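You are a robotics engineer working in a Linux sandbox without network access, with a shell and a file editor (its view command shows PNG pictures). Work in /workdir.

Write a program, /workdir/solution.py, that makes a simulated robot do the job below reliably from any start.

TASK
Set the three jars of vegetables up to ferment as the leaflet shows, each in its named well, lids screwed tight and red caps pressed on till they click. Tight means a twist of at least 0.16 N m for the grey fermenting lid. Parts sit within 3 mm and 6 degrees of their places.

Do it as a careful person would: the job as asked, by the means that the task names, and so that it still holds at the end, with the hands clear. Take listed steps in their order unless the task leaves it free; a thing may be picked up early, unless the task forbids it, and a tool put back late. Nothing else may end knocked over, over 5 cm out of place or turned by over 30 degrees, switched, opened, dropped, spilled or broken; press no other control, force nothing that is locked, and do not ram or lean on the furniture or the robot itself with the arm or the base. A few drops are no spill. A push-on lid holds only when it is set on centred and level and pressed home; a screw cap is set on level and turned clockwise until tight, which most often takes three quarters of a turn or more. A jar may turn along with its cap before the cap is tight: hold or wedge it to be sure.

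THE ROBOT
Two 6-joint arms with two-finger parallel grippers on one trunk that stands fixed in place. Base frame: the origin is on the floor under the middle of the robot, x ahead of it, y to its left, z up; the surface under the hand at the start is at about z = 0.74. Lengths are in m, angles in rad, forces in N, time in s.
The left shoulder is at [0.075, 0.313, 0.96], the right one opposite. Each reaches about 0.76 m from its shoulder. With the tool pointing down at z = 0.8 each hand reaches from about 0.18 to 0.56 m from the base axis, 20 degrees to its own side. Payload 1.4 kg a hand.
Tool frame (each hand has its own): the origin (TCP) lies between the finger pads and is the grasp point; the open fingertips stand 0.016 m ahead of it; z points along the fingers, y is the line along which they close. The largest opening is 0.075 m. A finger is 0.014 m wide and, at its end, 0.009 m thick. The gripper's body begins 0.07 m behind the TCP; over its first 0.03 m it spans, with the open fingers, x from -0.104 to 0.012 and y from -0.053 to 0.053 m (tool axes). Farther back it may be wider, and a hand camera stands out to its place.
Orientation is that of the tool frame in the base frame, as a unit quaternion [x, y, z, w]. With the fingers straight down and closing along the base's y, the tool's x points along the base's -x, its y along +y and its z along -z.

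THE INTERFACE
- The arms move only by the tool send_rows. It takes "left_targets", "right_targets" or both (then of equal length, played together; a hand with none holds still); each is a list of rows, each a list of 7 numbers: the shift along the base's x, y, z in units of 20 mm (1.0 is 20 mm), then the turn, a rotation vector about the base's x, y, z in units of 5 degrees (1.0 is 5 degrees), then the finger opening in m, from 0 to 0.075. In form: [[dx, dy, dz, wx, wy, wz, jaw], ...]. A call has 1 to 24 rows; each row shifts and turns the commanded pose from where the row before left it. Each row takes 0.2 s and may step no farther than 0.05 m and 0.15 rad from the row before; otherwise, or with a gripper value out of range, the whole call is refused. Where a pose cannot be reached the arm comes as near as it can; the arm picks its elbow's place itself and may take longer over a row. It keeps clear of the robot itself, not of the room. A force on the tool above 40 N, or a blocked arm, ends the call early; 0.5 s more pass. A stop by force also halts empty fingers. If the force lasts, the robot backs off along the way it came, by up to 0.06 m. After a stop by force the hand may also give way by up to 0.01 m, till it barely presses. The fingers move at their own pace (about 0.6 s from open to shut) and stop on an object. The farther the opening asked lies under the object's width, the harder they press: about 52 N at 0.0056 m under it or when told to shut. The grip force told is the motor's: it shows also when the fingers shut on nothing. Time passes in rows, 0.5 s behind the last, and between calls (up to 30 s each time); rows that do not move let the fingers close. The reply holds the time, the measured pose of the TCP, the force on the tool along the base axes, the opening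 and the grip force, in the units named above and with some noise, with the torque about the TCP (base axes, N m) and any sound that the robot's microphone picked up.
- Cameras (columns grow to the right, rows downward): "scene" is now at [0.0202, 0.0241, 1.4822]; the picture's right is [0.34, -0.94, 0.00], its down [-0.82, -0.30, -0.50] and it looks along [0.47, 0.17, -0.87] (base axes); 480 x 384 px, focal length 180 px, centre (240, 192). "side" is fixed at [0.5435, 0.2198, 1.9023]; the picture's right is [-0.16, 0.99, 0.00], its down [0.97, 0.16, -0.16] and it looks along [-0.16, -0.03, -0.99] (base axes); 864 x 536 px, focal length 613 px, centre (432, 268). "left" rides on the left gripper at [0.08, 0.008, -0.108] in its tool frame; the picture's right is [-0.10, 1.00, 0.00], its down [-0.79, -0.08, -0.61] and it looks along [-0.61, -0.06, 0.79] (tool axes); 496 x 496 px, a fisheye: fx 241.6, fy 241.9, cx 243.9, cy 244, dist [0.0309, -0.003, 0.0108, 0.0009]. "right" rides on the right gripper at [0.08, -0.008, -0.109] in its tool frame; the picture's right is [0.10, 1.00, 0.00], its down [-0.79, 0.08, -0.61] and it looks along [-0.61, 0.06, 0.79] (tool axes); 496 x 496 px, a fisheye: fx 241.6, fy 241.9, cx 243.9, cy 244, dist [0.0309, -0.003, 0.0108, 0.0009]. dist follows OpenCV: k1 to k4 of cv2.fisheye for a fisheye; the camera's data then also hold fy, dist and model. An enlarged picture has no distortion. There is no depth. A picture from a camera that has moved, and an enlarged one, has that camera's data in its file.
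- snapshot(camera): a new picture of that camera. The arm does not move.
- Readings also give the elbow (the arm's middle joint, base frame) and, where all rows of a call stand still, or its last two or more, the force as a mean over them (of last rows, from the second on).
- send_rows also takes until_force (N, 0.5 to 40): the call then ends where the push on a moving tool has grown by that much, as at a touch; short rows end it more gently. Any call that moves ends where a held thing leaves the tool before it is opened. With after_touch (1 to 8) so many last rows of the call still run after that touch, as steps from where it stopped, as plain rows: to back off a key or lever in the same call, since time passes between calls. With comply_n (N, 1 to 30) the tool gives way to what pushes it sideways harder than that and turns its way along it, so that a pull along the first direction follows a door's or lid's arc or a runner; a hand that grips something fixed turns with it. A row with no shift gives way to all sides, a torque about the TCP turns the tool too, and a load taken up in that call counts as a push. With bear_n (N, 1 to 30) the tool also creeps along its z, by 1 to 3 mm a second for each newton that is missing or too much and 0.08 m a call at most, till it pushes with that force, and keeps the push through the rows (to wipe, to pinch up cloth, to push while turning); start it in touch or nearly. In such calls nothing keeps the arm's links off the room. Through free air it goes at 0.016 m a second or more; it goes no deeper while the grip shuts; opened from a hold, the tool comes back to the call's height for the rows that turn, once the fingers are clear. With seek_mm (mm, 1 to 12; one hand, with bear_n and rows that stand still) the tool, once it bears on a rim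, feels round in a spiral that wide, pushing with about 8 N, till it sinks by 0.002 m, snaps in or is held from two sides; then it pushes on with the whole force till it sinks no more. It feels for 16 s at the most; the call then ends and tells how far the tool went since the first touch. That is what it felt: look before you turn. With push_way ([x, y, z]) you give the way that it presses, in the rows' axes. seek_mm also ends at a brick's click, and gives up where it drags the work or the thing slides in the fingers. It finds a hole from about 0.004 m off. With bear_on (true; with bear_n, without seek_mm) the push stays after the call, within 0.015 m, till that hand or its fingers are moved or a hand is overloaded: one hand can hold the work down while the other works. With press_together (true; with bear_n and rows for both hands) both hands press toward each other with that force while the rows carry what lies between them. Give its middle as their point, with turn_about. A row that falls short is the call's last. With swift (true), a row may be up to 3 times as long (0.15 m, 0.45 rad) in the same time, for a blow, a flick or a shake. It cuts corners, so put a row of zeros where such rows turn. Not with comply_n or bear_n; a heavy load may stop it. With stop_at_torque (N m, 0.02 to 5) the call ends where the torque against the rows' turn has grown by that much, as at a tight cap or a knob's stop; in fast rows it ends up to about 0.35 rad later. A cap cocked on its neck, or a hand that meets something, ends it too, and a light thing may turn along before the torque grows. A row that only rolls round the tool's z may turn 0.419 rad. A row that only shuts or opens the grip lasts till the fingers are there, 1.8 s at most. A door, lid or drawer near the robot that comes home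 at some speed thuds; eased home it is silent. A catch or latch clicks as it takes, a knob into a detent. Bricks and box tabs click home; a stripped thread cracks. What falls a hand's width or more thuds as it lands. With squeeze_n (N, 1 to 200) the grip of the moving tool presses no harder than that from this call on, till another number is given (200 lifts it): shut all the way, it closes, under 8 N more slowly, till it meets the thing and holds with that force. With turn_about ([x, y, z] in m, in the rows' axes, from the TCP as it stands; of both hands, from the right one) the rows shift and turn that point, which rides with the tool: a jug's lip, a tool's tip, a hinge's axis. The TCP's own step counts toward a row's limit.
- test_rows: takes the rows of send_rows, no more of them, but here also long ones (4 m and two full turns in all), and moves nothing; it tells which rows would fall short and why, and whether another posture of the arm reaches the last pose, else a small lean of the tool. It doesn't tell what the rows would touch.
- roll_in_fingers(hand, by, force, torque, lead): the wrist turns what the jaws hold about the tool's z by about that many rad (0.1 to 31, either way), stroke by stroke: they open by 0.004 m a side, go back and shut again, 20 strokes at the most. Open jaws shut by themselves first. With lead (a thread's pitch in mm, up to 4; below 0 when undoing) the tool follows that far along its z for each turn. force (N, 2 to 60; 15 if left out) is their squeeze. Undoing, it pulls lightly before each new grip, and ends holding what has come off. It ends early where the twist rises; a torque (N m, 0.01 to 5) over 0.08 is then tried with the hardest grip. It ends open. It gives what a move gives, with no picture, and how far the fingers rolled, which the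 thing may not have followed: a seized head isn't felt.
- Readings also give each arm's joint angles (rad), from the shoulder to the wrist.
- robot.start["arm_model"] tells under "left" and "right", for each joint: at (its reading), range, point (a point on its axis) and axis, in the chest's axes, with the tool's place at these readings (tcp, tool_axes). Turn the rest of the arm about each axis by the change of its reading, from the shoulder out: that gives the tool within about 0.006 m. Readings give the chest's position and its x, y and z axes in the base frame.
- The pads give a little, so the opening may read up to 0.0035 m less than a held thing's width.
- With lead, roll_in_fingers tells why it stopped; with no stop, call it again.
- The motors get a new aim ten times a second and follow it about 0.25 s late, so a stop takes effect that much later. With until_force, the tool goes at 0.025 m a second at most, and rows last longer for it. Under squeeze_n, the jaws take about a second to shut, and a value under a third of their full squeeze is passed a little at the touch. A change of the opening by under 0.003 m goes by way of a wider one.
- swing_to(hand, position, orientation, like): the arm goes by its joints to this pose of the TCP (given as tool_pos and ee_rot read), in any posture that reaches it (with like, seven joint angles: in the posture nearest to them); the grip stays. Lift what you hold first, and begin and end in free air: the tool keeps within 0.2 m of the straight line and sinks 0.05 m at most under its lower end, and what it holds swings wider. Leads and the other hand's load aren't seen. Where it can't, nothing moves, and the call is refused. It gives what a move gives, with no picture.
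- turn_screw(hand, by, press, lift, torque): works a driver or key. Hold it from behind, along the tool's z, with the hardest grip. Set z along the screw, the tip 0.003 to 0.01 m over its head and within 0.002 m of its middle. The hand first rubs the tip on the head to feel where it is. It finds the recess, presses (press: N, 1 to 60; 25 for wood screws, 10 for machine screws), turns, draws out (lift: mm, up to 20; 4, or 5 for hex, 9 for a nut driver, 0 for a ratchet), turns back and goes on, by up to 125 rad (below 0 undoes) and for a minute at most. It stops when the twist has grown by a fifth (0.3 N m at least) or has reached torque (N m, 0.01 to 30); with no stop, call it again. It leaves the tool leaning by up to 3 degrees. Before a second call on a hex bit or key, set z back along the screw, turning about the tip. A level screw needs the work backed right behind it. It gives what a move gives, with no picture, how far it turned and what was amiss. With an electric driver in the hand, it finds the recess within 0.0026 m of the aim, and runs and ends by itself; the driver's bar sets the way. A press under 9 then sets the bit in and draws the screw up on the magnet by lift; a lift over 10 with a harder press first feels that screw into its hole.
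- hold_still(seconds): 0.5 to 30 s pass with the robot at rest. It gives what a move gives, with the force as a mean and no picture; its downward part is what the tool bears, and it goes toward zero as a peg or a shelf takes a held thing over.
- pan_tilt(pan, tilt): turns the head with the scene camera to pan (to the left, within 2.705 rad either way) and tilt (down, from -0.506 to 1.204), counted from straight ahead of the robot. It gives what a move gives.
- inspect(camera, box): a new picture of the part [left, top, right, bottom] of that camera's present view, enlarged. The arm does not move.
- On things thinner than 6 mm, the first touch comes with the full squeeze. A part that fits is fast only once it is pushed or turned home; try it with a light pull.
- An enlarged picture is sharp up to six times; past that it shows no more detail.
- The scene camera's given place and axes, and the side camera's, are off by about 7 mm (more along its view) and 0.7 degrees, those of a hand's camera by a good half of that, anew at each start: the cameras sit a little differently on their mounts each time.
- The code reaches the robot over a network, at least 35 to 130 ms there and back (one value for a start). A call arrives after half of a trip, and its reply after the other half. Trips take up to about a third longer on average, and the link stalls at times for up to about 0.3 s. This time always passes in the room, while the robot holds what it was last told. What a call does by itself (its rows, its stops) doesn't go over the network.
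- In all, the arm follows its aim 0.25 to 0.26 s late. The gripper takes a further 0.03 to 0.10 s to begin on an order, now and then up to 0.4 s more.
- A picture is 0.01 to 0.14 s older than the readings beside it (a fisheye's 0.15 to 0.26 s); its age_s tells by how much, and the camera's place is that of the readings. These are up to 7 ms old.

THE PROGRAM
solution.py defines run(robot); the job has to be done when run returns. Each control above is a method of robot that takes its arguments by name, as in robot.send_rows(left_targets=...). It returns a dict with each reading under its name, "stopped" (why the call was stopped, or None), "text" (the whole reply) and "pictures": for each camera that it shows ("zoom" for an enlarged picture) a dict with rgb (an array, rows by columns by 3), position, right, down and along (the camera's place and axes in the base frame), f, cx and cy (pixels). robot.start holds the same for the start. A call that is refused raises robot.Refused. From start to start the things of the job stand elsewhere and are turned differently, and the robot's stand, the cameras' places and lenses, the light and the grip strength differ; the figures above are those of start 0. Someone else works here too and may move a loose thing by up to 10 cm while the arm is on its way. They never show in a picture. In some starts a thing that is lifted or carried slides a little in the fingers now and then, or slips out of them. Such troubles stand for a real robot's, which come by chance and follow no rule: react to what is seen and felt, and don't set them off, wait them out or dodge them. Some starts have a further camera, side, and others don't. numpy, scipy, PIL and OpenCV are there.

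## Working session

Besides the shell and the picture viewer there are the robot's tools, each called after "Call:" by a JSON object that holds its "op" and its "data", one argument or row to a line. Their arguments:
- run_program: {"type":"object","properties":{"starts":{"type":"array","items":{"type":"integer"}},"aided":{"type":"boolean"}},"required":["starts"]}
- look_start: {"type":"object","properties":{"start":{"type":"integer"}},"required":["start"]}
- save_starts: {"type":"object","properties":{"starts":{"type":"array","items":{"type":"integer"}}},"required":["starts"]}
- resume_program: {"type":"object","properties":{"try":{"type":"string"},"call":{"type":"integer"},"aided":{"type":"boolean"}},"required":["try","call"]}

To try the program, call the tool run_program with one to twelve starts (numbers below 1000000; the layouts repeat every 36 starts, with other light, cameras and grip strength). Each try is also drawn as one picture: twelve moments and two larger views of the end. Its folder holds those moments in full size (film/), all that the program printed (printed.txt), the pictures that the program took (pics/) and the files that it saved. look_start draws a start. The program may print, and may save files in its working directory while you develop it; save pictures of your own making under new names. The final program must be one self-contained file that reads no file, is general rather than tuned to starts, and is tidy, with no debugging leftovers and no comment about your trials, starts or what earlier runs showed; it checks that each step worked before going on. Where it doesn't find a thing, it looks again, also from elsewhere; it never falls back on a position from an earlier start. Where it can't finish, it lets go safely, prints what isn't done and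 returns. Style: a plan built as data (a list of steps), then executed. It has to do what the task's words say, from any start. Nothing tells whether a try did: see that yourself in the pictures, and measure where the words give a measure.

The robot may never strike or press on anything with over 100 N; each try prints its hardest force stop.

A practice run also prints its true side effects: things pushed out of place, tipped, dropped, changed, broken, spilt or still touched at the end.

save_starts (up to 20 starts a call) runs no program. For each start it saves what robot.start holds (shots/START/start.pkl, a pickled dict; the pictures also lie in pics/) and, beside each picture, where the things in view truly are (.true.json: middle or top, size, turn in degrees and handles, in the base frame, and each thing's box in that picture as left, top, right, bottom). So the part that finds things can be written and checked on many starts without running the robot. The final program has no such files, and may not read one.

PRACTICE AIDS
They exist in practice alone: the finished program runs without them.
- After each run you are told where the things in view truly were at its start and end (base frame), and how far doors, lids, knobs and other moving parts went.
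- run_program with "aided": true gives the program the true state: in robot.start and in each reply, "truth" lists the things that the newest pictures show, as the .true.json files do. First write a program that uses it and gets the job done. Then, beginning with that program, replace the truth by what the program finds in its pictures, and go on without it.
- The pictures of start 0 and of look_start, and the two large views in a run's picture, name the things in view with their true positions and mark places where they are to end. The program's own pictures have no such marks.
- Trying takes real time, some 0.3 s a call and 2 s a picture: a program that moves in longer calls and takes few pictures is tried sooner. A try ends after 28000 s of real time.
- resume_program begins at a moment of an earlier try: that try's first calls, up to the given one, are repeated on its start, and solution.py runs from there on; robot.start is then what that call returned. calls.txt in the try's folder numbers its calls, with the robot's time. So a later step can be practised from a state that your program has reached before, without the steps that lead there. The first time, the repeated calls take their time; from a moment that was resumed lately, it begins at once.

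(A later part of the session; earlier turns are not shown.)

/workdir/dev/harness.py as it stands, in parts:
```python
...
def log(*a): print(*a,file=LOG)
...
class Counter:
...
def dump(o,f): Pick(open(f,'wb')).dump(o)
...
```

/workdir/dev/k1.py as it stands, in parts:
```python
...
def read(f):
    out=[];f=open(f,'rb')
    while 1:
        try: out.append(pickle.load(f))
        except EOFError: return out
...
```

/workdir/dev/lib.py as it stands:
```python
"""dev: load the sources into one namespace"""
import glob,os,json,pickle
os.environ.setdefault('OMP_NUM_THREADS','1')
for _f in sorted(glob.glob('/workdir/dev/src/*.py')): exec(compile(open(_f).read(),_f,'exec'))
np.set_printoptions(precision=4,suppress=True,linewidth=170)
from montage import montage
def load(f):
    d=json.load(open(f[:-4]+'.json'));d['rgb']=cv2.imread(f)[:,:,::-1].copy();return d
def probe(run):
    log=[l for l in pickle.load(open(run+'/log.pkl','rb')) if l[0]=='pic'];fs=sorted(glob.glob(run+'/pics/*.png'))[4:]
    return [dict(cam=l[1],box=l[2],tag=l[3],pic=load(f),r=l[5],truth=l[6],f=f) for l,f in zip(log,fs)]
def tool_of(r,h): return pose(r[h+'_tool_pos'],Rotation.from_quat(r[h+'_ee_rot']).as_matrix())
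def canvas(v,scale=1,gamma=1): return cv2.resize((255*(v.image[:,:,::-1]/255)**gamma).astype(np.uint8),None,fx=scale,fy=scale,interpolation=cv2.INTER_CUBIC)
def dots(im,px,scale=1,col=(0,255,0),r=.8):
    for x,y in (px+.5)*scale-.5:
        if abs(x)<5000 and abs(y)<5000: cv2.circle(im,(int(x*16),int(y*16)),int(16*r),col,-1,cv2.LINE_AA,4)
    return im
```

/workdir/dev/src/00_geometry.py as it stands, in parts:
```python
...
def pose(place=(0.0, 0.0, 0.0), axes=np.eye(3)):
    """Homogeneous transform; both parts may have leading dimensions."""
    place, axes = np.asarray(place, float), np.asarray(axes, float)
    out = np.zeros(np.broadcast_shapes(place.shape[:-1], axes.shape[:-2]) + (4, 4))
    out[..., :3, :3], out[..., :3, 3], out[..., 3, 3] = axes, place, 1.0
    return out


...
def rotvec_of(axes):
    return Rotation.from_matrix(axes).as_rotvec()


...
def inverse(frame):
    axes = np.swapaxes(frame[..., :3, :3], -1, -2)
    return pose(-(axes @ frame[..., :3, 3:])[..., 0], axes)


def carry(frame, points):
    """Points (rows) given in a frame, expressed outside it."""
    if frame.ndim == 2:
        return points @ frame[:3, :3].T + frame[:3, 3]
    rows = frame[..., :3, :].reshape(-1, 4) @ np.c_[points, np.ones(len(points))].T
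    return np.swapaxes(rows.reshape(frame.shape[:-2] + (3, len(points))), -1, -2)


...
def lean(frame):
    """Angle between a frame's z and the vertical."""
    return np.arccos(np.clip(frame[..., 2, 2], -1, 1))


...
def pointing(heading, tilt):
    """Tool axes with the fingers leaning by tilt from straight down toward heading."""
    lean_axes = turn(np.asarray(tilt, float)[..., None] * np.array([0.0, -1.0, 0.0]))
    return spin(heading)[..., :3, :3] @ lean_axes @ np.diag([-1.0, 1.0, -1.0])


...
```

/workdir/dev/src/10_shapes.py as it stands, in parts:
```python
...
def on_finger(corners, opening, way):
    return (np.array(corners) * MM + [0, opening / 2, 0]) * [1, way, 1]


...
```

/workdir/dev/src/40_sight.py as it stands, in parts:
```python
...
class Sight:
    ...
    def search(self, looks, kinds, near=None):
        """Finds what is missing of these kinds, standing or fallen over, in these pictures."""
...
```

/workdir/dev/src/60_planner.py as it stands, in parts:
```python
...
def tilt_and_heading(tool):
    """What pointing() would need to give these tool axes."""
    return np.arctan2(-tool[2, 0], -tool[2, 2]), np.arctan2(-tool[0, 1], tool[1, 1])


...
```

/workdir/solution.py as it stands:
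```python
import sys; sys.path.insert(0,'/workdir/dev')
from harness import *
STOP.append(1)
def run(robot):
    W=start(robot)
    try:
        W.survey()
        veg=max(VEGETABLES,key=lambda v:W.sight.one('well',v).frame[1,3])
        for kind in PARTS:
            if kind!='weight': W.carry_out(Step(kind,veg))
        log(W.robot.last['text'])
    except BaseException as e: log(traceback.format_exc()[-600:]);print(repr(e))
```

```bash
cd /workdir/dev; cat montage.py; python - <<'E'
import cv2,numpy as np,glob
fs=[f'../runs/018_start0/ov/{n:04d}.jpg' for n in (54,55,69)]
import re
for s in (1,2,3):
    L=open(f'../runs/018_start{s}/log.txt').read();L=L[L.index('STEP lid'):];n=re.findall(r'look (\d+).*lid\*',L)[0] if re.findall(r'look (\d+).*lid\*',L) else re.findall(r'look (\d+) jar',L)[0];fs.append(f'../runs/018_start{s}/ov/{int(n):04d}.jpg');print([l[:100] for l in L.split('\n') if f'look {n} ' in l])
ims=[cv2.imread(f) for f in fs]
cv2.imwrite('m.png',np.vstack([np.hstack(ims[:3]),np.hstack(ims[3:])]))
E
cat > x3.py <<'E'
import sys; sys.path.insert(0,'/workdir/dev')
from lib import *
def run(robot):
    rng=np.random.default_rng(0);out=[]
    A=tool_of(robot.start,'left')
    for i in range(260):
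        y=rng.uniform(0.0,.62);z=rng.uniform(.755,.98);tilt=rng.uniform(-45,40)*DEG;h=np.arctan2(y-.3,.2)+rng.uniform(-90,90)*DEG*(i%2)
        R=pointing(h,tilt)
        P=np.array([A,pose([.36,y,1.0],R)]+[pose([x,y,z],R) for x in np.linspace(.36,.14,22)])
        rows=np.c_[np.diff(P[:,:3,3],axis=0)/.02,rotvec_of(P[1:,:3,:3]@np.swapaxes(P[:-1,:3,:3],1,2))/(5*DEG),np.full(23,.04)]
        try: t=robot.test_rows(left_targets=rows.tolist())['text']
        except robot.Refused as e: t='REF '+str(e)
        out.append((P,t))
    pickle.dump(out,open('body.pkl','wb'))
    print(out[0][1][:600])
E
cp x3.py ../solution.py
```

```text
import sys, cv2, numpy as np
def montage(files, out, cols=3, scale=1.0, labels=None):
    ims=[cv2.imread(f) if isinstance(f,str) else f for f in files]
    h=max(i.shape[0] for i in ims); w=max(i.shape[1] for i in ims)
    rows=(len(ims)+cols-1)//cols
    M=np.zeros((rows*h,cols*w,3),np.uint8)
    for k,i in enumerate(ims):
        i=i.copy()
        lab=labels[k] if labels else (files[k][-32:] if isinstance(files[k],str) else str(k))
        cv2.putText(i,lab,(4,14),cv2.FONT_HERSHEY_SIMPLEX,0.45/min(1,scale),(0,255,255),1)
        M[(k//cols)*h:(k//cols)*h+i.shape[0],(k%cols)*w:(k%cols)*w+i.shape[1]]=i
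    if scale!=1: M=cv2.resize(M,None,fx=scale,fy=scale,interpolation=cv2.INTER_AREA if scale<1 else cv2.INTER_CUBIC)
    cv2.imwrite(out,M)
if __name__=='__main__':
    montage(sys.argv[4:],sys.argv[1],int(sys.argv[2]),float(sys.argv[3]))
['  look 50 jar:0.59[-0.1 -0.2 1.0] lid:0.90[0.4 0.1 -0.2]  jar-true[-4.2 -9.7 0.9] lean 0.2/0']Traceback (most recent call last):
  File "<stdin>", line 5, in <module>
IndexError: list index out of range
```

View /workdir/dev/m.png

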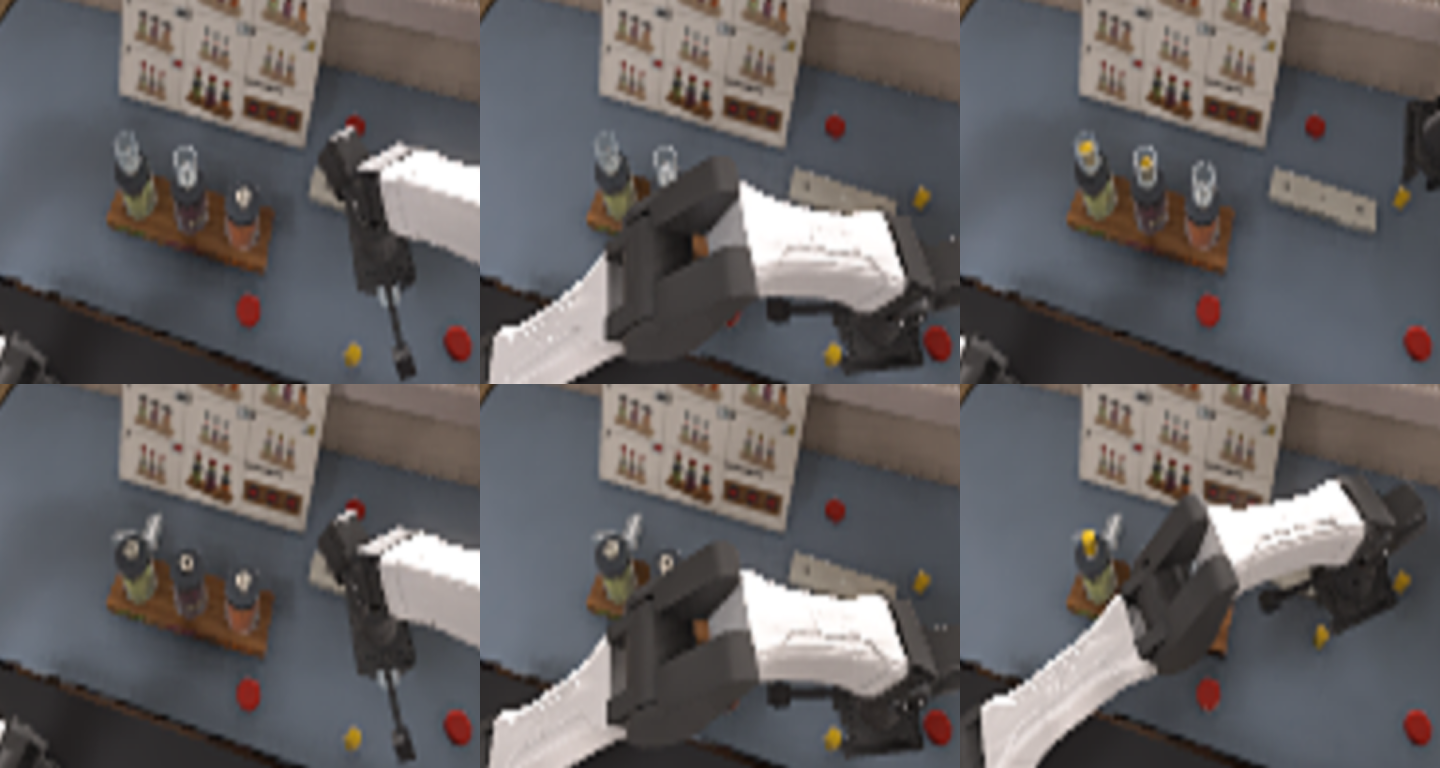

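Call:
{"op": "run_program", "data": {
  "starts": [2],
  "aided": true
}}

```text
start 2: the program ran to its end; ended at 14 s after 260 calls; force stops 0; side effects: none; picture: runs/019_start2/film.png
truly, at the start (base frame, m): fermenting jar stand middle [0.317, 0.197, 0.754], turned -92.0 degrees; kraut jar middle [0.445, 0.501, 0.792], turned -134.0 degrees; stoneware weight middle [0.418, 0.619, 0.755], turned -17.0 degrees; clear airlock middle [0.561, -0.223, 0.774], turned 111.0 degrees; yellow airlock float middle [0.234, 0.207, 0.755], turned -167.0 degrees; beet jar middle [0.533, 0.493, 0.792], turned -176.0 degrees; stoneware weight middle [0.64, 0.567, 0.755], turned 136.0 degrees; clear airlock middle [0.327, -0.274, 0.774], turned 175.0 degrees; yellow airlock float middle [0.409, -0.004, 0.755], turned 115.0 degrees; carrot jar middle [0.257, 0.587, 0.792], turned 81.0 degrees; stoneware weight middle [0.337, 0.424, 0.755], turned 76.0 degrees; clear airlock middle [0.27, -0.191, 0.774], turned -90.0 degrees; yellow airlock float middle [0.26, 0.012, 0.755], turned 112.0 degrees; grey fermenting lid middle [0.449, 0.281, 0.754], turned -73.0 degrees; red airlock cap middle [0.307, -0.063, 0.746], turned -65.0 degrees; grey fermenting lid middle [0.426, 0.195, 0.754], turned 85.0 degrees
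truly, at the end (base frame, m): fermenting jar stand middle [0.317, 0.197, 0.754], turned -92.0 degrees; kraut jar middle [0.445, 0.501, 0.792], turned -134.0 degrees; stoneware weight middle [0.418, 0.619, 0.755], turned -17.0 degrees; clear airlock middle [0.561, -0.223, 0.774], turned 111.0 degrees; yellow airlock float middle [0.234, 0.207, 0.755], turned -167.0 degrees; beet jar middle [0.533, 0.493, 0.792], turned -176.0 degrees; stoneware weight middle [0.64, 0.567, 0.755], turned 136.0 degrees; clear airlock middle [0.327, -0.274, 0.774], turned 175.0 degrees; yellow airlock float middle [0.409, -0.004, 0.755], turned 115.0 degrees; carrot jar middle [0.257, 0.587, 0.792], turned 81.0 degrees; stoneware weight middle [0.337, 0.424, 0.755], turned 76.0 degrees; clear airlock middle [0.27, -0.191, 0.774], turned -90.0 degrees; yellow airlock float middle [0.26, 0.012, 0.755], turned 112.0 degrees; grey fermenting lid middle [0.449, 0.281, 0.754], turned -73.0 degrees; red airlock cap middle [0.307, -0.063, 0.746], turned -65.0 degrees; grey fermenting lid middle [0.426, 0.195, 0.754], turned 85.0 degrees
left hand would fall short: row 1, 2, 3, 4, 5, 18, 19, 20, 21, 22, 23 (row 1: joint 4 at its end (1 is at the shoulder); short by 0.155 m and 0.733 rad; no clear posture reaches the last pose from here)
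```

```bash
cd /workdir/dev; python montage.py m.png 3 1 ../runs/018_start0/ov/00{54,55,69}.jpg ../runs/018_start1/ov/00{49,50}.jpg; cat > b1.py <<'E'
from lib import *
import re,collections
from scipy.optimize import least_squares
D=pickle.load(open('../runs/019_start2/body.pkl','rb'));C=collections.Counter();B=[];OK=[]
for P,t in D:
    m=re.search(r'\(row (\d+): ([^;(]*)',t)
    C[m and m.group(2)]+=1
    if m and 'body' in m.group(2) and int(m.group(1))>2: r=int(m.group(1));B.append((P[r-1]+P[r])/2)
    bad=set(map(int,re.search(r'row ([\d, ]+)',t).group(1).replace(',',' ').split())) if m else set()
    OK+=[P[r] for r in range(2,24) if r not in bad]
print(C);B=np.array(B);OK=np.array(OK)
f,h=np.array(FINGER_BALLS),np.array(HAND_BALLS)*MM
cen=np.r_[on_finger(f[:,:3],.04,1),on_finger(f[:,:3],.04,-1),h[:,:3]];rad=np.r_[np.tile(f[:,3]*MM,2),h[:,3]]
def gap(p,T,arg=False):
    c=carry(T,cen);o=np.stack([c[...,0]-p[0],c[...,1]-p[1],np.maximum(c[...,2]-p[2],p[3]-c[...,2])],-1)
    d=norm(o.clip(0),axis=-1)+o.max(-1).clip(None,0)-rad
    return d.argmin(1) if arg else d.min(1)
r=least_squares(lambda p:gap(p,B)-p[4],[.19,.41,.9,.87,.01],loss='soft_l1',f_scale=.004);p=r.x;print(p,len(B))
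g=gap(p,B);a=gap(p,B,True)
for k in set(a): print(cen[k],(a==k).sum(),(g[a==k]*1e3).round())
print('ok',np.sort(gap(p,OK))[:30])
E
python b1.py
```

```text
Counter({'joint 4 at its end ': 112, "the arm would meet the robot's body": 74, None: 58, 'the arm would meet the other arm': 15, 'joint 6 at its end ': 1})
[ 0.8644  1.0768  1.5657  0.2556 -0.661 ] 74
[0.003  0.0235 0.0125] 6 [-616. -626. -655. -635. -646. -653.]
[-0.003   0.0235  0.0125] 2 [-657. -653.]
[ 0.     0.027 -0.022] 3 [-660. -658. -658.]
[-0.003  0.03  -0.036] 2 [-619. -661.]
[-0.025  0.03  -0.036] 1 [-657.]
[-0.007  0.035 -0.052] 2 [-653. -642.]
[ 0.    -0.027 -0.022] 1 [-659.]
[-0.003 -0.03  -0.036] 1 [-660.]
[-0.007 -0.035 -0.052] 3 [-663. -666. -670.]
[-0.035 -0.035 -0.052] 1 [-669.]
[-0.064 -0.034 -0.054] 1 [-661.]
[-0.088  0.038 -0.074] 1 [-672.]
[-0.06  -0.013 -0.074] 1 [-670.]
[-0.032 -0.038 -0.074] 6 [-671. -669. -669. -670. -663. -666.]
[-0.032  0.013 -0.074] 1 [-661.]
[-0.032  0.038 -0.074] 3 [-665. -671. -668.]
[-0.005 -0.038 -0.074] 6 [-670. -661. -656. -672. -670. -665.]
[-0.005 -0.013 -0.074] 1 [-672.]
[-0.005  0.013 -0.074] 1 [-657.]
[-0.005  0.038 -0.074] 2 [-664. -659.]
[-0.044  0.    -0.11 ] 5 [-668. -670. -666. -668. -668.]
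[-0.044  0.    -0.14 ] 2 [-664. -672.]
[-0.044  0.    -0.175] 9 [-632. -661. -648. -649. -674. -662. -655. -658. -660.]
[ 0.005  0.    -0.122] 2 [-642. -638.]
[ 0.03   0.    -0.122] 7 [-643. -665. -660. -638. -640. -656. -656.]
[ 0.083  0.    -0.123] 4 [-658. -667. -670. -662.]
ok [-0.6744 -0.6727 -0.6727 -0.6727 -0.6723 -0.6723 -0.6723 -0.672  -0.672  -0.672  -0.672  -0.6719 -0.6718 -0.6715 -0.6709 -0.6709 -0.6708 -0.6705 -0.6705 -0.6705 -0.6705
 -0.6705 -0.6705 -0.6705 -0.6705 -0.6705 -0.6703 -0.6703 -0.6703 -0.6703]
```

View /workdir/dev/m.png

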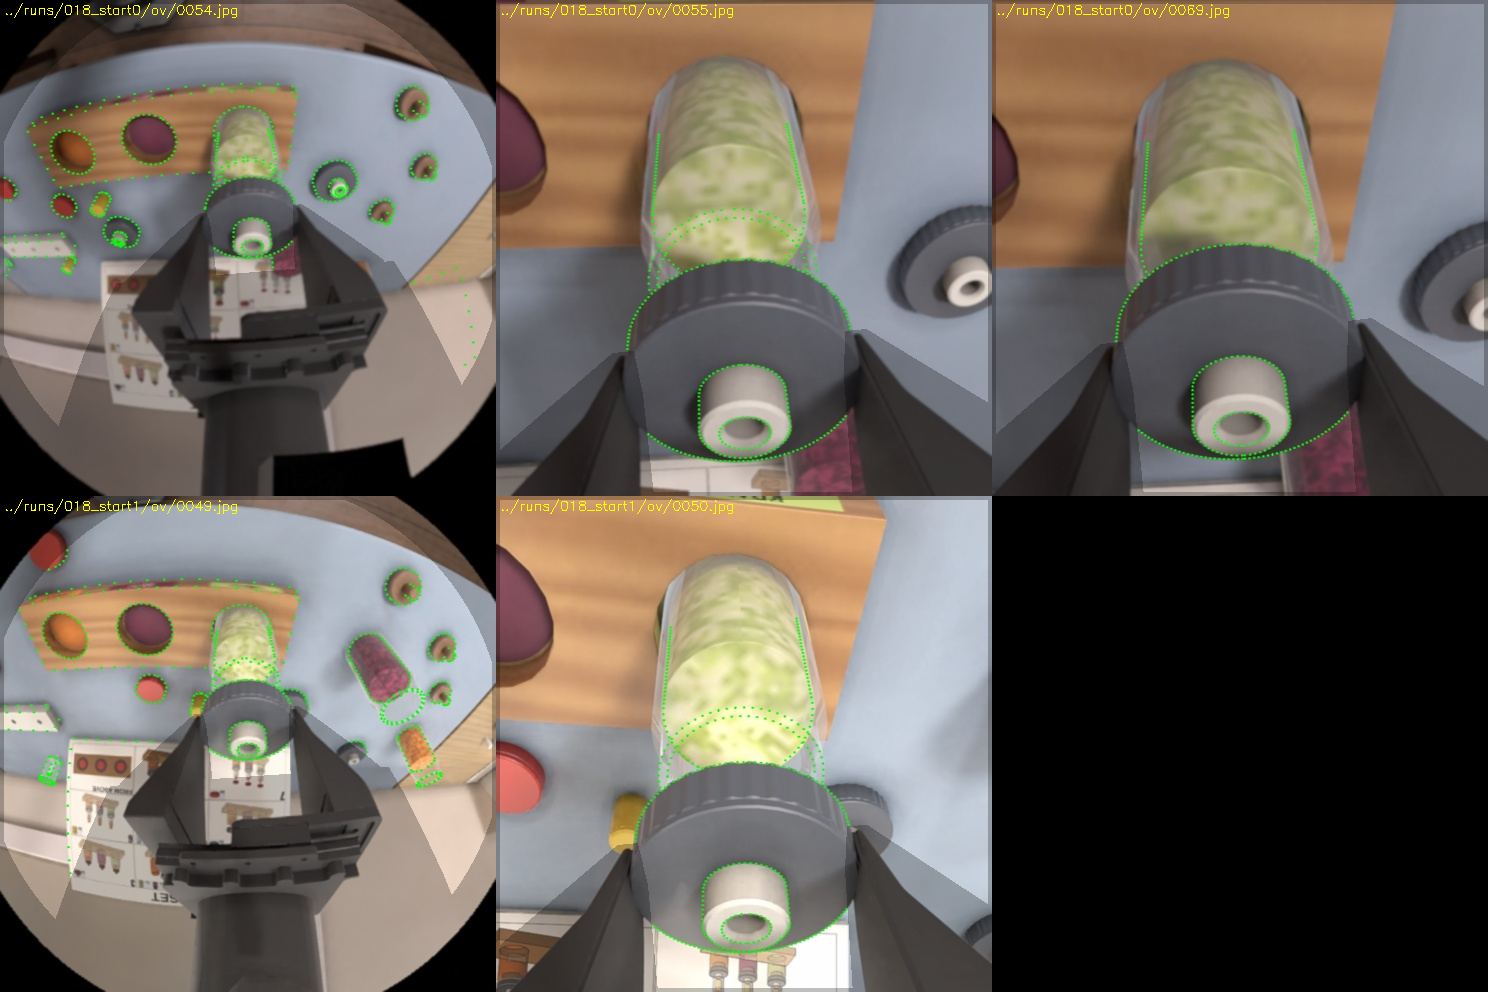

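```bash
cd /workdir/dev; sed -i 's/r=least_squares(lambda p:gap(p,B)-p\[4\],\[.19,.41,.9,.87,.01\],/r=least_squares(lambda p:np.r_[gap(p,B)-p[4],(gap(p,OK)-p[4]).clip(None,0)],[.19,.41,.9,.87,.01],bounds=([.1,.3,.85,.7,0],[.25,.5,.98,.92,.03]),/' b1.py; python b1.py; ls ../runs/018_start0/pics | sed -n '1,30p' | tr '\n' ' '
```

```text
Counter({'joint 4 at its end ': 112, "the arm would meet the robot's body": 74, None: 58, 'the arm would meet the other arm': 15, 'joint 6 at its end ': 1})
[0.2312 0.4513 0.8722 0.92   0.0091] 74
[0.003  0.0235 0.0125] 8 [77. 67. 32. 55. 38. 58. 47. 40.]
[-0.003   0.0235  0.0125] 1 [41.]
[-0.014  0.024  0.003] 1 [25.]
[ 0.002   0.0245 -0.009 ] 5 [20. 21. 22. 27. 24.]
[ 0.     0.027 -0.022] 2 [18. 20.]
[-0.003  0.03  -0.036] 2 [15. 16.]
[-0.007  0.035 -0.052] 4 [14. 14. 10. 10.]
[-0.011  -0.0245 -0.009 ] 1 [22.]
[-0.025 -0.03  -0.036] 3 [19. 14. 16.]
[-0.035 -0.035 -0.052] 4 [14. 13. 14. 10.]
[-0.06  -0.038 -0.074] 3 [ 6. 11.  8.]
[-0.06   0.013 -0.074] 1 [9.]
[-0.032 -0.038 -0.074] 2 [13. 11.]
[-0.005 -0.038 -0.074] 7 [11.  9.  9. 10.  9.  6.  8.]
[-0.005 -0.013 -0.074] 2 [11. 10.]
[-0.005  0.013 -0.074] 1 [7.]
[-0.044  0.    -0.11 ] 6 [-5.  5. 14. 19. -2.  3.]
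[-0.044  0.    -0.14 ] 8 [26. 18. 10. -5. 24. -2. 16.  1.]
[ 0.005  0.    -0.122] 4 [17. 14. 18. 13.]
[ 0.03   0.    -0.122] 2 [16. 15.]
[ 0.083  0.    -0.123] 7 [10. 10. 15. 10.  8.  7.  9.]
ok [-0.0049 -0.0039 -0.0034 -0.0013 -0.0009  0.0006  0.0015  0.0021  0.0038  0.004   0.0048  0.0063  0.0064  0.0065  0.0065  0.0065  0.0065  0.0065  0.0066  0.0066  0.0068
  0.0071  0.0072  0.0073  0.0073  0.0073  0.0073  0.0073  0.0073  0.0073]
000_left.json 000_left.png 000_right.json 000_right.png 000_scene.json 000_scene.png 000_side.json 000_side.png 007_scene.json 007_scene.png 008_zoom.json 008_zoom.png 009_zoom.json 009_zoom.png 010_zoom.json 010_zoom.png 011_zoom.json 011_zoom.png 012_zoom.json 012_zoom.png 013_zoom.json 013_zoom.png 014_zoom.json 014_zoom.png 017_zoom.json 017_zoom.png 018_left.json 018_left.png 020_left.json 020_left.png 
```

```bash
cd /workdir/dev; cat >> b1.py <<'E'
cam=carry(B,np.array([[.083,0,-.123]]))[:,0]
for i in np.argsort(cam[:,2]):
    tl,hd=tilt_and_heading(B[i]);g=gap([.19,.41,.903,.885],B[i:i+1]);a=gap([.19,.41,.903,.885],B[i:i+1],True)
    print((cam[i]*1e3).round(),(B[i,:3,3]*1e3).round(),round(tl/DEG),round(hd/DEG),(g*1e3).round(),(cen[a[0]]*1e3).round())
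E
python b1.py | tail -74
```

```text
[190. 348. 813.] [240. 219. 758.] 34 -69 [1.] [ -44.    0. -175.]
[177. 267. 814.] [313. 230. 765.] 37 -15 [26.] [ -44.    0. -175.]
[172. 307. 820.] [313. 325. 775.] 38 7 [25.] [ -44.    0. -175.]
[173. 194. 823.] [271.  92. 776.] 38 -46 [14.] [ -44.    0. -175.]
[175. 264. 832.] [302. 200. 790.] 39 -27 [18.] [  30.    0. -122.]
[185. 354. 846.] [302. 431. 799.] 38 33 [15.] [  55.    0. -122.]
[185. 162. 846.] [260. 252. 755.] 18 50 [21.] [  83.    0. -123.]
[185. 376. 847.] [281. 446. 759.] 19 36 [20.] [  83.    0. -123.]
[175. 303. 855.] [313. 309. 800.] 34 3 [5.] [  55.    0. -122.]
[142. 472. 859.] [229. 389. 772.] 20 -44 [-2.] [   5.    0. -122.]
[186. 132. 862.] [302. 196. 796.] 30 29 [5.] [  83.    0. -123.]
[176. 213. 866.] [260. 151. 761.] 11 -37 [1.] [  83.    0. -123.]
[171.  55. 867.] [281.  93. 775.] 18 19 [0.] [  83.    0. -123.]
[174. 345. 868.] [292. 267. 822.] 38 -34 [-9.] [  55.    0. -122.]
[174. 217. 868.] [313. 239. 820.] 37 9 [-5.] [  55.    0. -122.]
[216. 294. 873.] [229. 160. 809.] 30 -84 [-18.] [-32. -38. -74.]
[121. 327. 879.] [208. 347. 760.] 3 13 [-12.] [  83.    0. -123.]
[110. 274. 882.] [240. 225. 829.] 35 -21 [-18.] [ -5. -38. -74.]
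[118. 328. 883.] [250. 382. 841.] 40 22 [-16.] [  83.    0. -123.]
[119. 241. 884.] [187. 211. 755.] -4 -24 [-17.] [  83.    0. -123.]
[152. 166. 884.] [229.  52. 828.] 34 -56 [-25.] [ -5. -38. -74.]
[126. 225. 887.] [219. 160. 790.] 15 -35 [-20.] [  55.    0. -122.]
[198. 177. 888.] [229. 298. 807.] 23 76 [-16.] [-32.  38. -74.]
[164. 143. 888.] [219. 226. 779.] 8 57 [-21.] [  83.    0. -123.]
[ 65. 456. 890.] [198. 439. 826.] 31 -7 [-22.] [ -5. -38. -74.]
[146. 167. 890.] [229.  73. 811.] 24 -49 [-23.] [  83.    0. -123.]
[153. 423. 891.] [229. 328. 806.] 21 -52 [-15.] [  55.    0. -122.]
[ 92. 395. 892.] [177. 465. 792.] 14 40 [-25.] [  83.    0. -123.]
[114. 244. 893.] [229. 168. 840.] 35 -33 [-26.] [  83.    0. -123.]
[100. 377. 897.] [208. 469. 853.] 39 40 [-24.] [  83.    0. -123.]
[108. 268. 898.] [219. 183. 849.] 37 -38 [-23.] [  83.    0. -123.]
[111. 574. 899.] [198. 476. 828.] 28 -49 [6.] [-64. -34. -54.]
[111. 269. 900.] [240. 213. 852.] 37 -23 [-21.] [  83.    0. -123.]
[113. 247. 900.] [208. 198. 797.] 12 -27 [-21.] [  83.    0. -123.]
[104. 255. 904.] [208. 206. 810.] 17 -25 [-17.] [  83.    0. -123.]
[103. 361. 905.] [219. 445. 864.] 40 36 [-16.] [  83.    0. -123.]
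[117. 240. 913.] [208. 190. 807.] 10 -29 [-14.] [ -5. -38. -74.]
[160. 191. 921.] [219. 291. 828.] 17 60 [-21.] [ -5.  38. -74.]
[217. 322. 921.] [229. 413. 805.] 4 83 [-8.] [ -5.  38. -74.]
[142. 177. 923.] [219. 101. 821.] 13 -45 [-24.] [ -5. -38. -74.]
[ 63. 373. 923.] [166. 418. 827.] 15 23 [-22.] [ -5. -38. -74.]
[130. 317. 926.] [260. 350. 864.] 31 14 [5.] [  83.    0. -123.]
[127. 308. 927.] [250. 320. 844.] 22 6 [6.] [  83.    0. -123.]
[117. 350. 932.] [208. 392. 823.] 8 25 [-11.] [ -5.  13. -74.]
[138. 330. 942.] [229. 354. 827.] 6 15 [9.] [ -5.  38. -74.]
[174. 209. 944.] [219. 278. 821.] 0 57 [-19.] [ -5.  38. -74.]
[120. 359. 955.] [187. 420. 838.] 4 42 [-7.] [ -5. -13. -74.]
[131. 331. 959.] [260. 348. 889.] 28 8 [38.] [  83.    0. -123.]
[184. 440. 959.] [208. 338. 854.] 11 -77 [-17.] [-25. -30. -36.]
[107. 445. 960.] [187. 343. 889.] 27 -52 [-12.] [  2. -24.  -9.]
[133. 269. 963.] [229. 190. 881.] 23 -39 [7.] [ -3. -30. -36.]
[130. 231. 967.] [198. 196. 840.] -3 -27 [-15.] [ -7. -35. -52.]
[ 74. 407. 969.] [145. 467. 854.] 5 40 [17.] [ -7. -35. -52.]
[128. 255. 970.] [208. 225. 849.] 1 -21 [-4.] [ -7. -35. -52.]
[246. 311. 971.] [219. 220. 858.] 6 -107 [-16.] [-25. -30. -36.]
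[ 80. 383. 973.] [145. 422. 845.] -3 31 [-21.] [ -7. -35. -52.]
[130. 175. 978.] [198. 111. 862.] 5 -43 [-15.] [ -3. -30. -36.]
[137. 328. 978.] [240. 358. 876.] 12 16 [28.] [ -3.  30. -36.]
[126. 259. 979.] [198. 236. 852.] -3 -18 [-8.] [ -7. -35. -52.]
[101. 367. 979.] [198. 430. 887.] 17 33 [11.] [  0. -27. -22.]
[165.  81. 980.] [208. 131. 847.] -8 49 [-14.] [ -7.  35. -52.]
[135. 304. 983.] [271. 312. 925.] 33 4 [62.] [  83.    0. -123.]
[203. 277. 996.] [208. 358. 871.] -1 86 [-15.] [  0.  27. -22.]
[  60.  356. 1005.] [156. 338. 893.] 7 -10 [-10.] [-14.  24.   3.]
[ 136.  287. 1007.] [208. 324. 883.] -1 27 [-1.] [  0.  27. -22.]
[ 120.  253. 1008.] [198. 224. 885.] 0 -21 [-7.] [  2. -24.  -9.]
[  20.  360. 1010.] [145. 301. 955.] 34 -25 [37.] [ 3. 24. 12.]
[  81.  194. 1010.] [177. 280. 935.] 26 42 [16.] [ 3. 24. 12.]
[ 141.  154. 1017.] [187. 257. 920.] 15 66 [1.] [ 3. 24. 12.]
[  47.  376. 1025.] [156. 345. 929.] 16 -16 [9.] [ 3. 24. 12.]
[  81.  332. 1038.] [156. 269. 926.] 7 -40 [7.] [ 3. 24. 12.]
[  84.  314. 1043.] [208. 337. 965.] 24 10 [49.] [ 3. 24. 12.]
[  84.  356. 1053.] [156. 281. 947.] 10 -46 [27.] [ 3. 24. 12.]
[ 133.  343. 1055.] [166. 273. 929.] -2 -65 [10.] [-3. 24. 12.]
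```

```bash
cd /workdir/dev; cat > b2.py <<'E'
exec(open('b1.py').read().split('def gap')[0])
def gap(p,T,arg=False):
    c=carry(T,cen);o=np.stack([c[...,0]-p[0],c[...,1]-p[1],np.maximum(c[...,2]-p[2],p[3]-c[...,2])],-1)
    d=norm(o.clip(0),axis=-1)+o.max(-1).clip(None,0)-rad
    o=np.stack([np.hypot(c[...,0]-.06,c[...,1]-.3)-p[4],c[...,2]-p[5]],-1)
    d2=norm(o.clip(0),axis=-1)+o.max(-1).clip(None,0)-rad+(c[...,2]<.85)
    d=np.concatenate([d,d2],1)
    return d.argmin(1) if arg else d.min(1)
r=least_squares(lambda p:np.r_[gap(p,B),(gap(p,OK)).clip(None,0)],[.16,.41,.86,.8,.06,1.0],loss='soft_l1',f_scale=.004);p=r.x;print(p,len(B))
g=gap(p,B);a=gap(p,B,True)
for k in sorted(set(a)): print(k//len(cen),cen[k%len(cen)],(a==k).sum(),(g[a==k]*1e3).round())
print('ok',np.sort(gap(p,OK))[:30])
E
python b2.py
```

```text
Counter({'joint 4 at its end ': 112, "the arm would meet the robot's body": 74, None: 58, 'the arm would meet the other arm': 15, 'joint 6 at its end ': 1})
[0.1675 0.4333 0.8616 0.8376 0.0555 0.9912] 74
0 [0.003  0.0235 0.0125] 1 [13.]
0 [ 0.     0.027 -0.022] 2 [-1. 16.]
0 [-0.007  0.035 -0.052] 2 [10. 13.]
0 [ 0.003  -0.0235  0.0125] 1 [11.]
0 [ 0.0025 -0.024   0.003 ] 1 [8.]
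0 [ 0.002  -0.0245 -0.009 ] 3 [  9.  11. -12.]
0 [-0.024  -0.0245 -0.009 ] 1 [18.]
0 [ 0.    -0.027 -0.022] 1 [12.]
0 [-0.003 -0.03  -0.036] 1 [-6.]
0 [-0.025 -0.03  -0.036] 1 [14.]
0 [-0.007 -0.035 -0.052] 2 [-1. 11.]
0 [-0.005 -0.038 -0.074] 9 [ 7. -2.  6. -1.  6.  7. 10. -2.  2.]
0 [-0.005 -0.013 -0.074] 1 [-2.]
0 [-0.005  0.038 -0.074] 3 [-2.  6. 11.]
0 [ 0.083  0.    -0.123] 14 [ -0.   0.   1.  -1.  -1.   4. -12. -10.  -9.  -9.  -8.  -9.   8.  -3.]
1 [-0.003 -0.03  -0.036] 1 [-6.]
1 [-0.007 -0.035 -0.052] 1 [11.]
1 [-0.005 -0.038 -0.074] 3 [19. 16.  2.]
1 [-0.005  0.038 -0.074] 2 [22.  2.]
1 [ 0.083  0.    -0.123] 24 [ 34.  -9.  10. -14.   4.   9.   2.  -2. -17.   8.   5.   9.  -4.   1. -16. -10.  14.   4.  -6.   4.   2.  -6.   9.   6.]
ok [-0.0127 -0.0117 -0.01   -0.0097 -0.0077 -0.0064 -0.0054 -0.0053 -0.0048 -0.0044 -0.0043 -0.0043 -0.0043 -0.0042 -0.004  -0.004  -0.0033 -0.0031 -0.0031 -0.0025 -0.0017
 -0.0017 -0.0017 -0.0016 -0.0013 -0.001  -0.001  -0.001  -0.001  -0.0009]
```

```bash
cd /workdir/dev; for s in 0 1 3; do echo == $s; sed -n '/STEP float/,/STEP cap/p' ../runs/018_start$s/log.txt | tail -11 | cut -c1-170; done; cat > ck.py <<'E'
from lib import *
import io
class Counter: pass
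def load_ck(f,robot=None):
    class U(pickle.Unpickler):
        def persistent_load(s,i): return robot
        def find_class(s,m,n):
            return globals()[n] if m in('lib','harness','__main__') and n in globals() else super().find_class(m,n)
    return U(open(f,'rb')).load()
E
python - <<'E'
from ck import *
for s in (0,1,3):
    W=load_ck(sorted(glob.glob(f'../runs/018_start{s}/ck*'))[-1])
    for k,t in W.stacks['kraut'].items():
        F=inverse(t.parent.frame)@t.frame;print(s,k,(F[:3,3]*1e3).round(1),((F@[0,0,t.shape.height/2,1])[:2]*1e3).round(1),round(lean(F)/DEG,1))
E
```

```text
== 0
  drv 138 l n19 at[329.1 332.5 987.1] miss[-1.3 1.0 0.3] F[2.2 0.0 0.6] Tz 0.02 w 19.3  
  look 139 flo:0.97 lid:0.83 wel:0.81 wel:1.00 sta:0.85 wei:0.68 wel:0.99 lid:0.74 wei:0.71 wei:0.73 lid:0.84 cap:0.99 air:0.70 
  look 140 air:0.84[-1.1 -0.2 0.9] flo:0.95[-0.6 -0.1 1.2]  air-true[-3.7 -0.6 1.3] lean 0.2/0 flo*-true[-3.9 -0.8 1.6] lean 2.8/0
  drv 141 l n5 at[332.0 331.1 965.4] miss[0.4 -0.5 -0.3] F[-0.7 0.6 0.3] Tz -0.02 w 19.3  
  look 142 air:0.82[-0.8 -0.1 0.1] flo:0.96[-0.3 0.0 0.5]  air-true[-3.8 -0.6 1.3] lean 0.2/0 flo*-true[-4.0 -0.9 1.3] lean 0.6/3
  drv 143 l n3 at[333.1 331.6 955.4] miss[0.1 -0.1 -0.2] F[-1.4 -0.6 -0.9] Tz 0.02 w 19.3 p0  foot 918.2 true 337 332 932 -70 5
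  drv 144 l n8 at[331.9 331.6 943.4] miss[-0.0 0.0 1.0] F[0.4 -0.4 0.5] Tz 0.00 w 19.3 p0  foot 906.2 true 337 332 920 -70 3
  grip 145 (0.029,) -> 28.4 f 0.0 moved[0.3 -1.1 0.1]
  drv 146 l n9 at[332.0 329.3 994.1] miss[-0.2 -1.4 0.7] F[0.4 0.1 -0.9] Tz -0.01 w 28.4  
  look 147 air:0.89[-0.6 -1.2 0.6] flo:0.94[2.1 0.0 -0.2]  air-true[-3.8 -0.6 1.4] lean 0.1/0 flo-true[-4.2 -0.7 1.9] lean 0.3/0
STEP cap for the kraut call 147 cpu 56 wall 541
== 1
  look 122 flo:0.97 lid:0.84 wel:0.89 wel:1.00 sta:0.96 jar:0.84 wei:0.74 cap:0.80 wel:1.00 cap:1.00 lid:0.85 wei:0.77 air:0.81 
  look 123 air:0.87[-0.1 0.1 0.2] flo:0.93[0.0 0.1 0.5]  air-true[-2.5 -8.8 0.4] lean 0.3/0 flo*-true[-2.6 -9.1 -0.2] lean 3.5/1
  drv 124 l n4 at[366.4 355.2 964.2] miss[-1.0 -1.2 -1.1] F[-0.5 -0.1 0.7] Tz -0.05 w 19.5  
  look 125 air:0.87[0.3 -1.5 -0.0] flo:0.97[-0.3 0.0 0.5]  air-true[-2.5 -8.9 0.4] lean 0.3/0 flo*-true[-2.8 -9.7 -0.1] lean 0.5/3
  drv 126 l n1 at[366.9 356.0 964.5] miss[-0.5 -0.2 -0.7] F[-2.9 -0.7 -1.0] Tz -0.02 w 19.5  
  drv 127 l n3 at[369.7 357.2 955.5] miss[0.9 1.1 0.5] F[-2.2 -1.0 -0.7] Tz 0.00 w 19.5 p0  foot 917.8 true 373 365 933 27 4
  drv 128 l n8 at[367.9 356.2 942.7] miss[0.1 0.2 0.6] F[2.5 0.7 0.1] Tz 0.04 w 19.5 p0  foot 905.0 true 372 365 919 27 4
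  grip 129 (0.029,) -> 29.3 f 0.1 moved[0.1 -0.1 0.1]
  drv 130 l n9 at[367.2 356.3 992.1] miss[-0.8 0.4 -0.7] F[-2.1 0.4 -1.0] Tz 0.03 w 29.3  
  look 131 air:0.93[-0.4 0.1 -0.1] flo:0.96[1.4 -0.1 0.2]  air-true[-2.5 -8.9 0.4] lean 0.3/0 flo-true[-3.4 -9.0 1.0] lean 0.3/0
STEP cap for the kraut call 131 cpu 48 wall 501
== 3
  drv 132 r n8 at[305.2 220.4 961.0] miss[0.5 -1.3 -1.9] F[1.4 4.1 0.8] Tz -0.06 w 19.4  
  look 133 air:0.91[0.0 0.6 2.0] flo:0.96[-0.2 -0.2 0.1]  air-true[-5.4 1.0 0.3] lean 0.0/0 flo*-true[-5.4 0.0 0.3] lean 0.3/1
  drv 134 r n1 at[304.1 221.0 961.0] miss[-0.2 -0.7 -1.9] F[0.8 0.1 -1.6] Tz 0.04 w 19.4  
  drv 135 r n1 at[304.3 220.9 960.7] miss[-0.1 -0.8 -2.2] F[1.4 2.1 0.1] Tz 0.00 w 19.4  
  drv 136 r n1 at[304.6 223.3 965.1] miss[0.4 1.5 2.3] F[1.6 2.5 -0.4] Tz 0.03 w 19.4  
  drv 137 r n4 at[305.2 220.4 952.3] miss[0.6 -1.6 -0.8] F[-1.9 -2.2 -0.2] Tz -0.03 w 19.4 p0  foot 916.6 true 315 227 934 -13 1
  drv 138 r n8 at[304.4 221.5 940.3] miss[-0.2 -0.3 0.3] F[2.0 3.7 0.9] Tz -0.03 w 19.4 p0  foot 904.8 true 315 228 920 -13 0
  grip 139 (0.029,) -> 29.5 f 0.0 moved[0.5 -0.0 -0.9]
  drv 140 r n9 at[306.2 222.3 988.1] miss[1.2 0.8 -1.6] F[-1.9 -2.9 -1.5] Tz 0.02 w 29.5  
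  look 141 air:0.88[-0.2 -0.3 -0.2] flo:MISS  air-true[-5.5 1.0 0.3] lean 0.1/0 flo-true[-7.5 -0.0 0.3] lean 0.1/0
STEP cap for the kraut call 141 cpu 47 wall 524
0 jar [-0.8  0.4  0.1] [-0.7  0.4] 0.1
0 lid [-0.  -0.  92.6] [0. 0.] 0.2
0 airlock [-0.6 -0.  13.6] [-0.6 -0. ] 0.1
0 float [ 1.6 -0.  25.5] [ 1.7 -0.1] 0.3
1 jar [1.7 0.6 0.3] [1.7 0.7] 0.1
1 lid [ 0.1  0.  92. ] [0.2 0.1] 0.3
1 airlock [-0.   0.1 13.1] [-0.1  0.1] 0.2
1 float [ 1.1 -0.1 25.6] [ 1.1 -0.1] 0.1
3 jar [-1.5  1.6  0.3] [-1.5  1.6] 0.1
3 lid [-0.1 -0.1 92.4] [-0.  -0.1] 0.2
3 airlock [-0.   0.2 12.7] [-0.2  0.1] 0.3
3 float [ 0.  0. 25.] [-0.  0.] 0.0
```

```bash
cd /workdir/dev; python montage.py m.png 3 1 ../runs/018_start0/ov/0{140,142,147}.jpg ../runs/018_start1/ov/0123.jpg ../runs/018_start3/ov/0141.jpg ../runs/018_start3/ov/0159.jpg; sed -n '/STEP float/,/STEP cap/p' ../runs/018_start0/log.txt | head -14 | cut -c1-170
```

```text
STEP float for the kraut call 130 cpu 52 wall 476
PICK float left at[429.2 125.0 755.0] cost 0.12 tilt 10 spot None
  drv 131 l n19 at[427.0 124.8 817.7] miss[-0.4 -0.9 0.7] F[-2.5 1.8 1.3] Tz -0.00 w 40.8  
  look 132 wel:0.96 wel:1.00 sta:0.99 flo:0.97 cap:0.98 lid:0.99 cap:0.99 cap:0.96 flo:0.94 
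  look 133 flo:0.99[-0.7 1.3 0.3]  flo-true[-3.0 -1.1 0.2] lean 0.1/0
  drv 134 l n7 at[426.8 127.9 778.2] miss[-0.4 1.3 -0.9] F[-1.5 0.7 1.6] Tz 0.04 w 40.8  
  look 135 flo:0.97[0.5 0.8 -0.3]  flo-true[-3.0 -1.1 0.2] lean 0.2/0
  grip 136 (0.0,) -> 19.3 f 51.5 moved[-0.4 -0.3 -0.1]
  drv 137 l n5 at[426.6 127.4 802.5] miss[0.1 0.8 -0.6] F[0.6 0.2 -1.5] Tz 0.02 w 19.3  
  drv 138 l n19 at[329.1 332.5 987.1] miss[-1.3 1.0 0.3] F[2.2 0.0 0.6] Tz 0.02 w 19.3  
  look 139 flo:0.97 lid:0.83 wel:0.81 wel:1.00 sta:0.85 wei:0.68 wel:0.99 lid:0.74 wei:0.71 wei:0.73 lid:0.84 cap:0.99 air:0.70 
  look 140 air:0.84[-1.1 -0.2 0.9] flo:0.95[-0.6 -0.1 1.2]  air-true[-3.7 -0.6 1.3] lean 0.2/0 flo*-true[-3.9 -0.8 1.6] lean 2.8/0
  drv 141 l n5 at[332.0 331.1 965.4] miss[0.4 -0.5 -0.3] F[-0.7 0.6 0.3] Tz -0.02 w 19.3  
  look 142 air:0.82[-0.8 -0.1 0.1] flo:0.96[-0.3 0.0 0.5]  air-true[-3.8 -0.6 1.3] lean 0.2/0 flo*-true[-4.0 -0.9 1.3] lean 0.6/3
```

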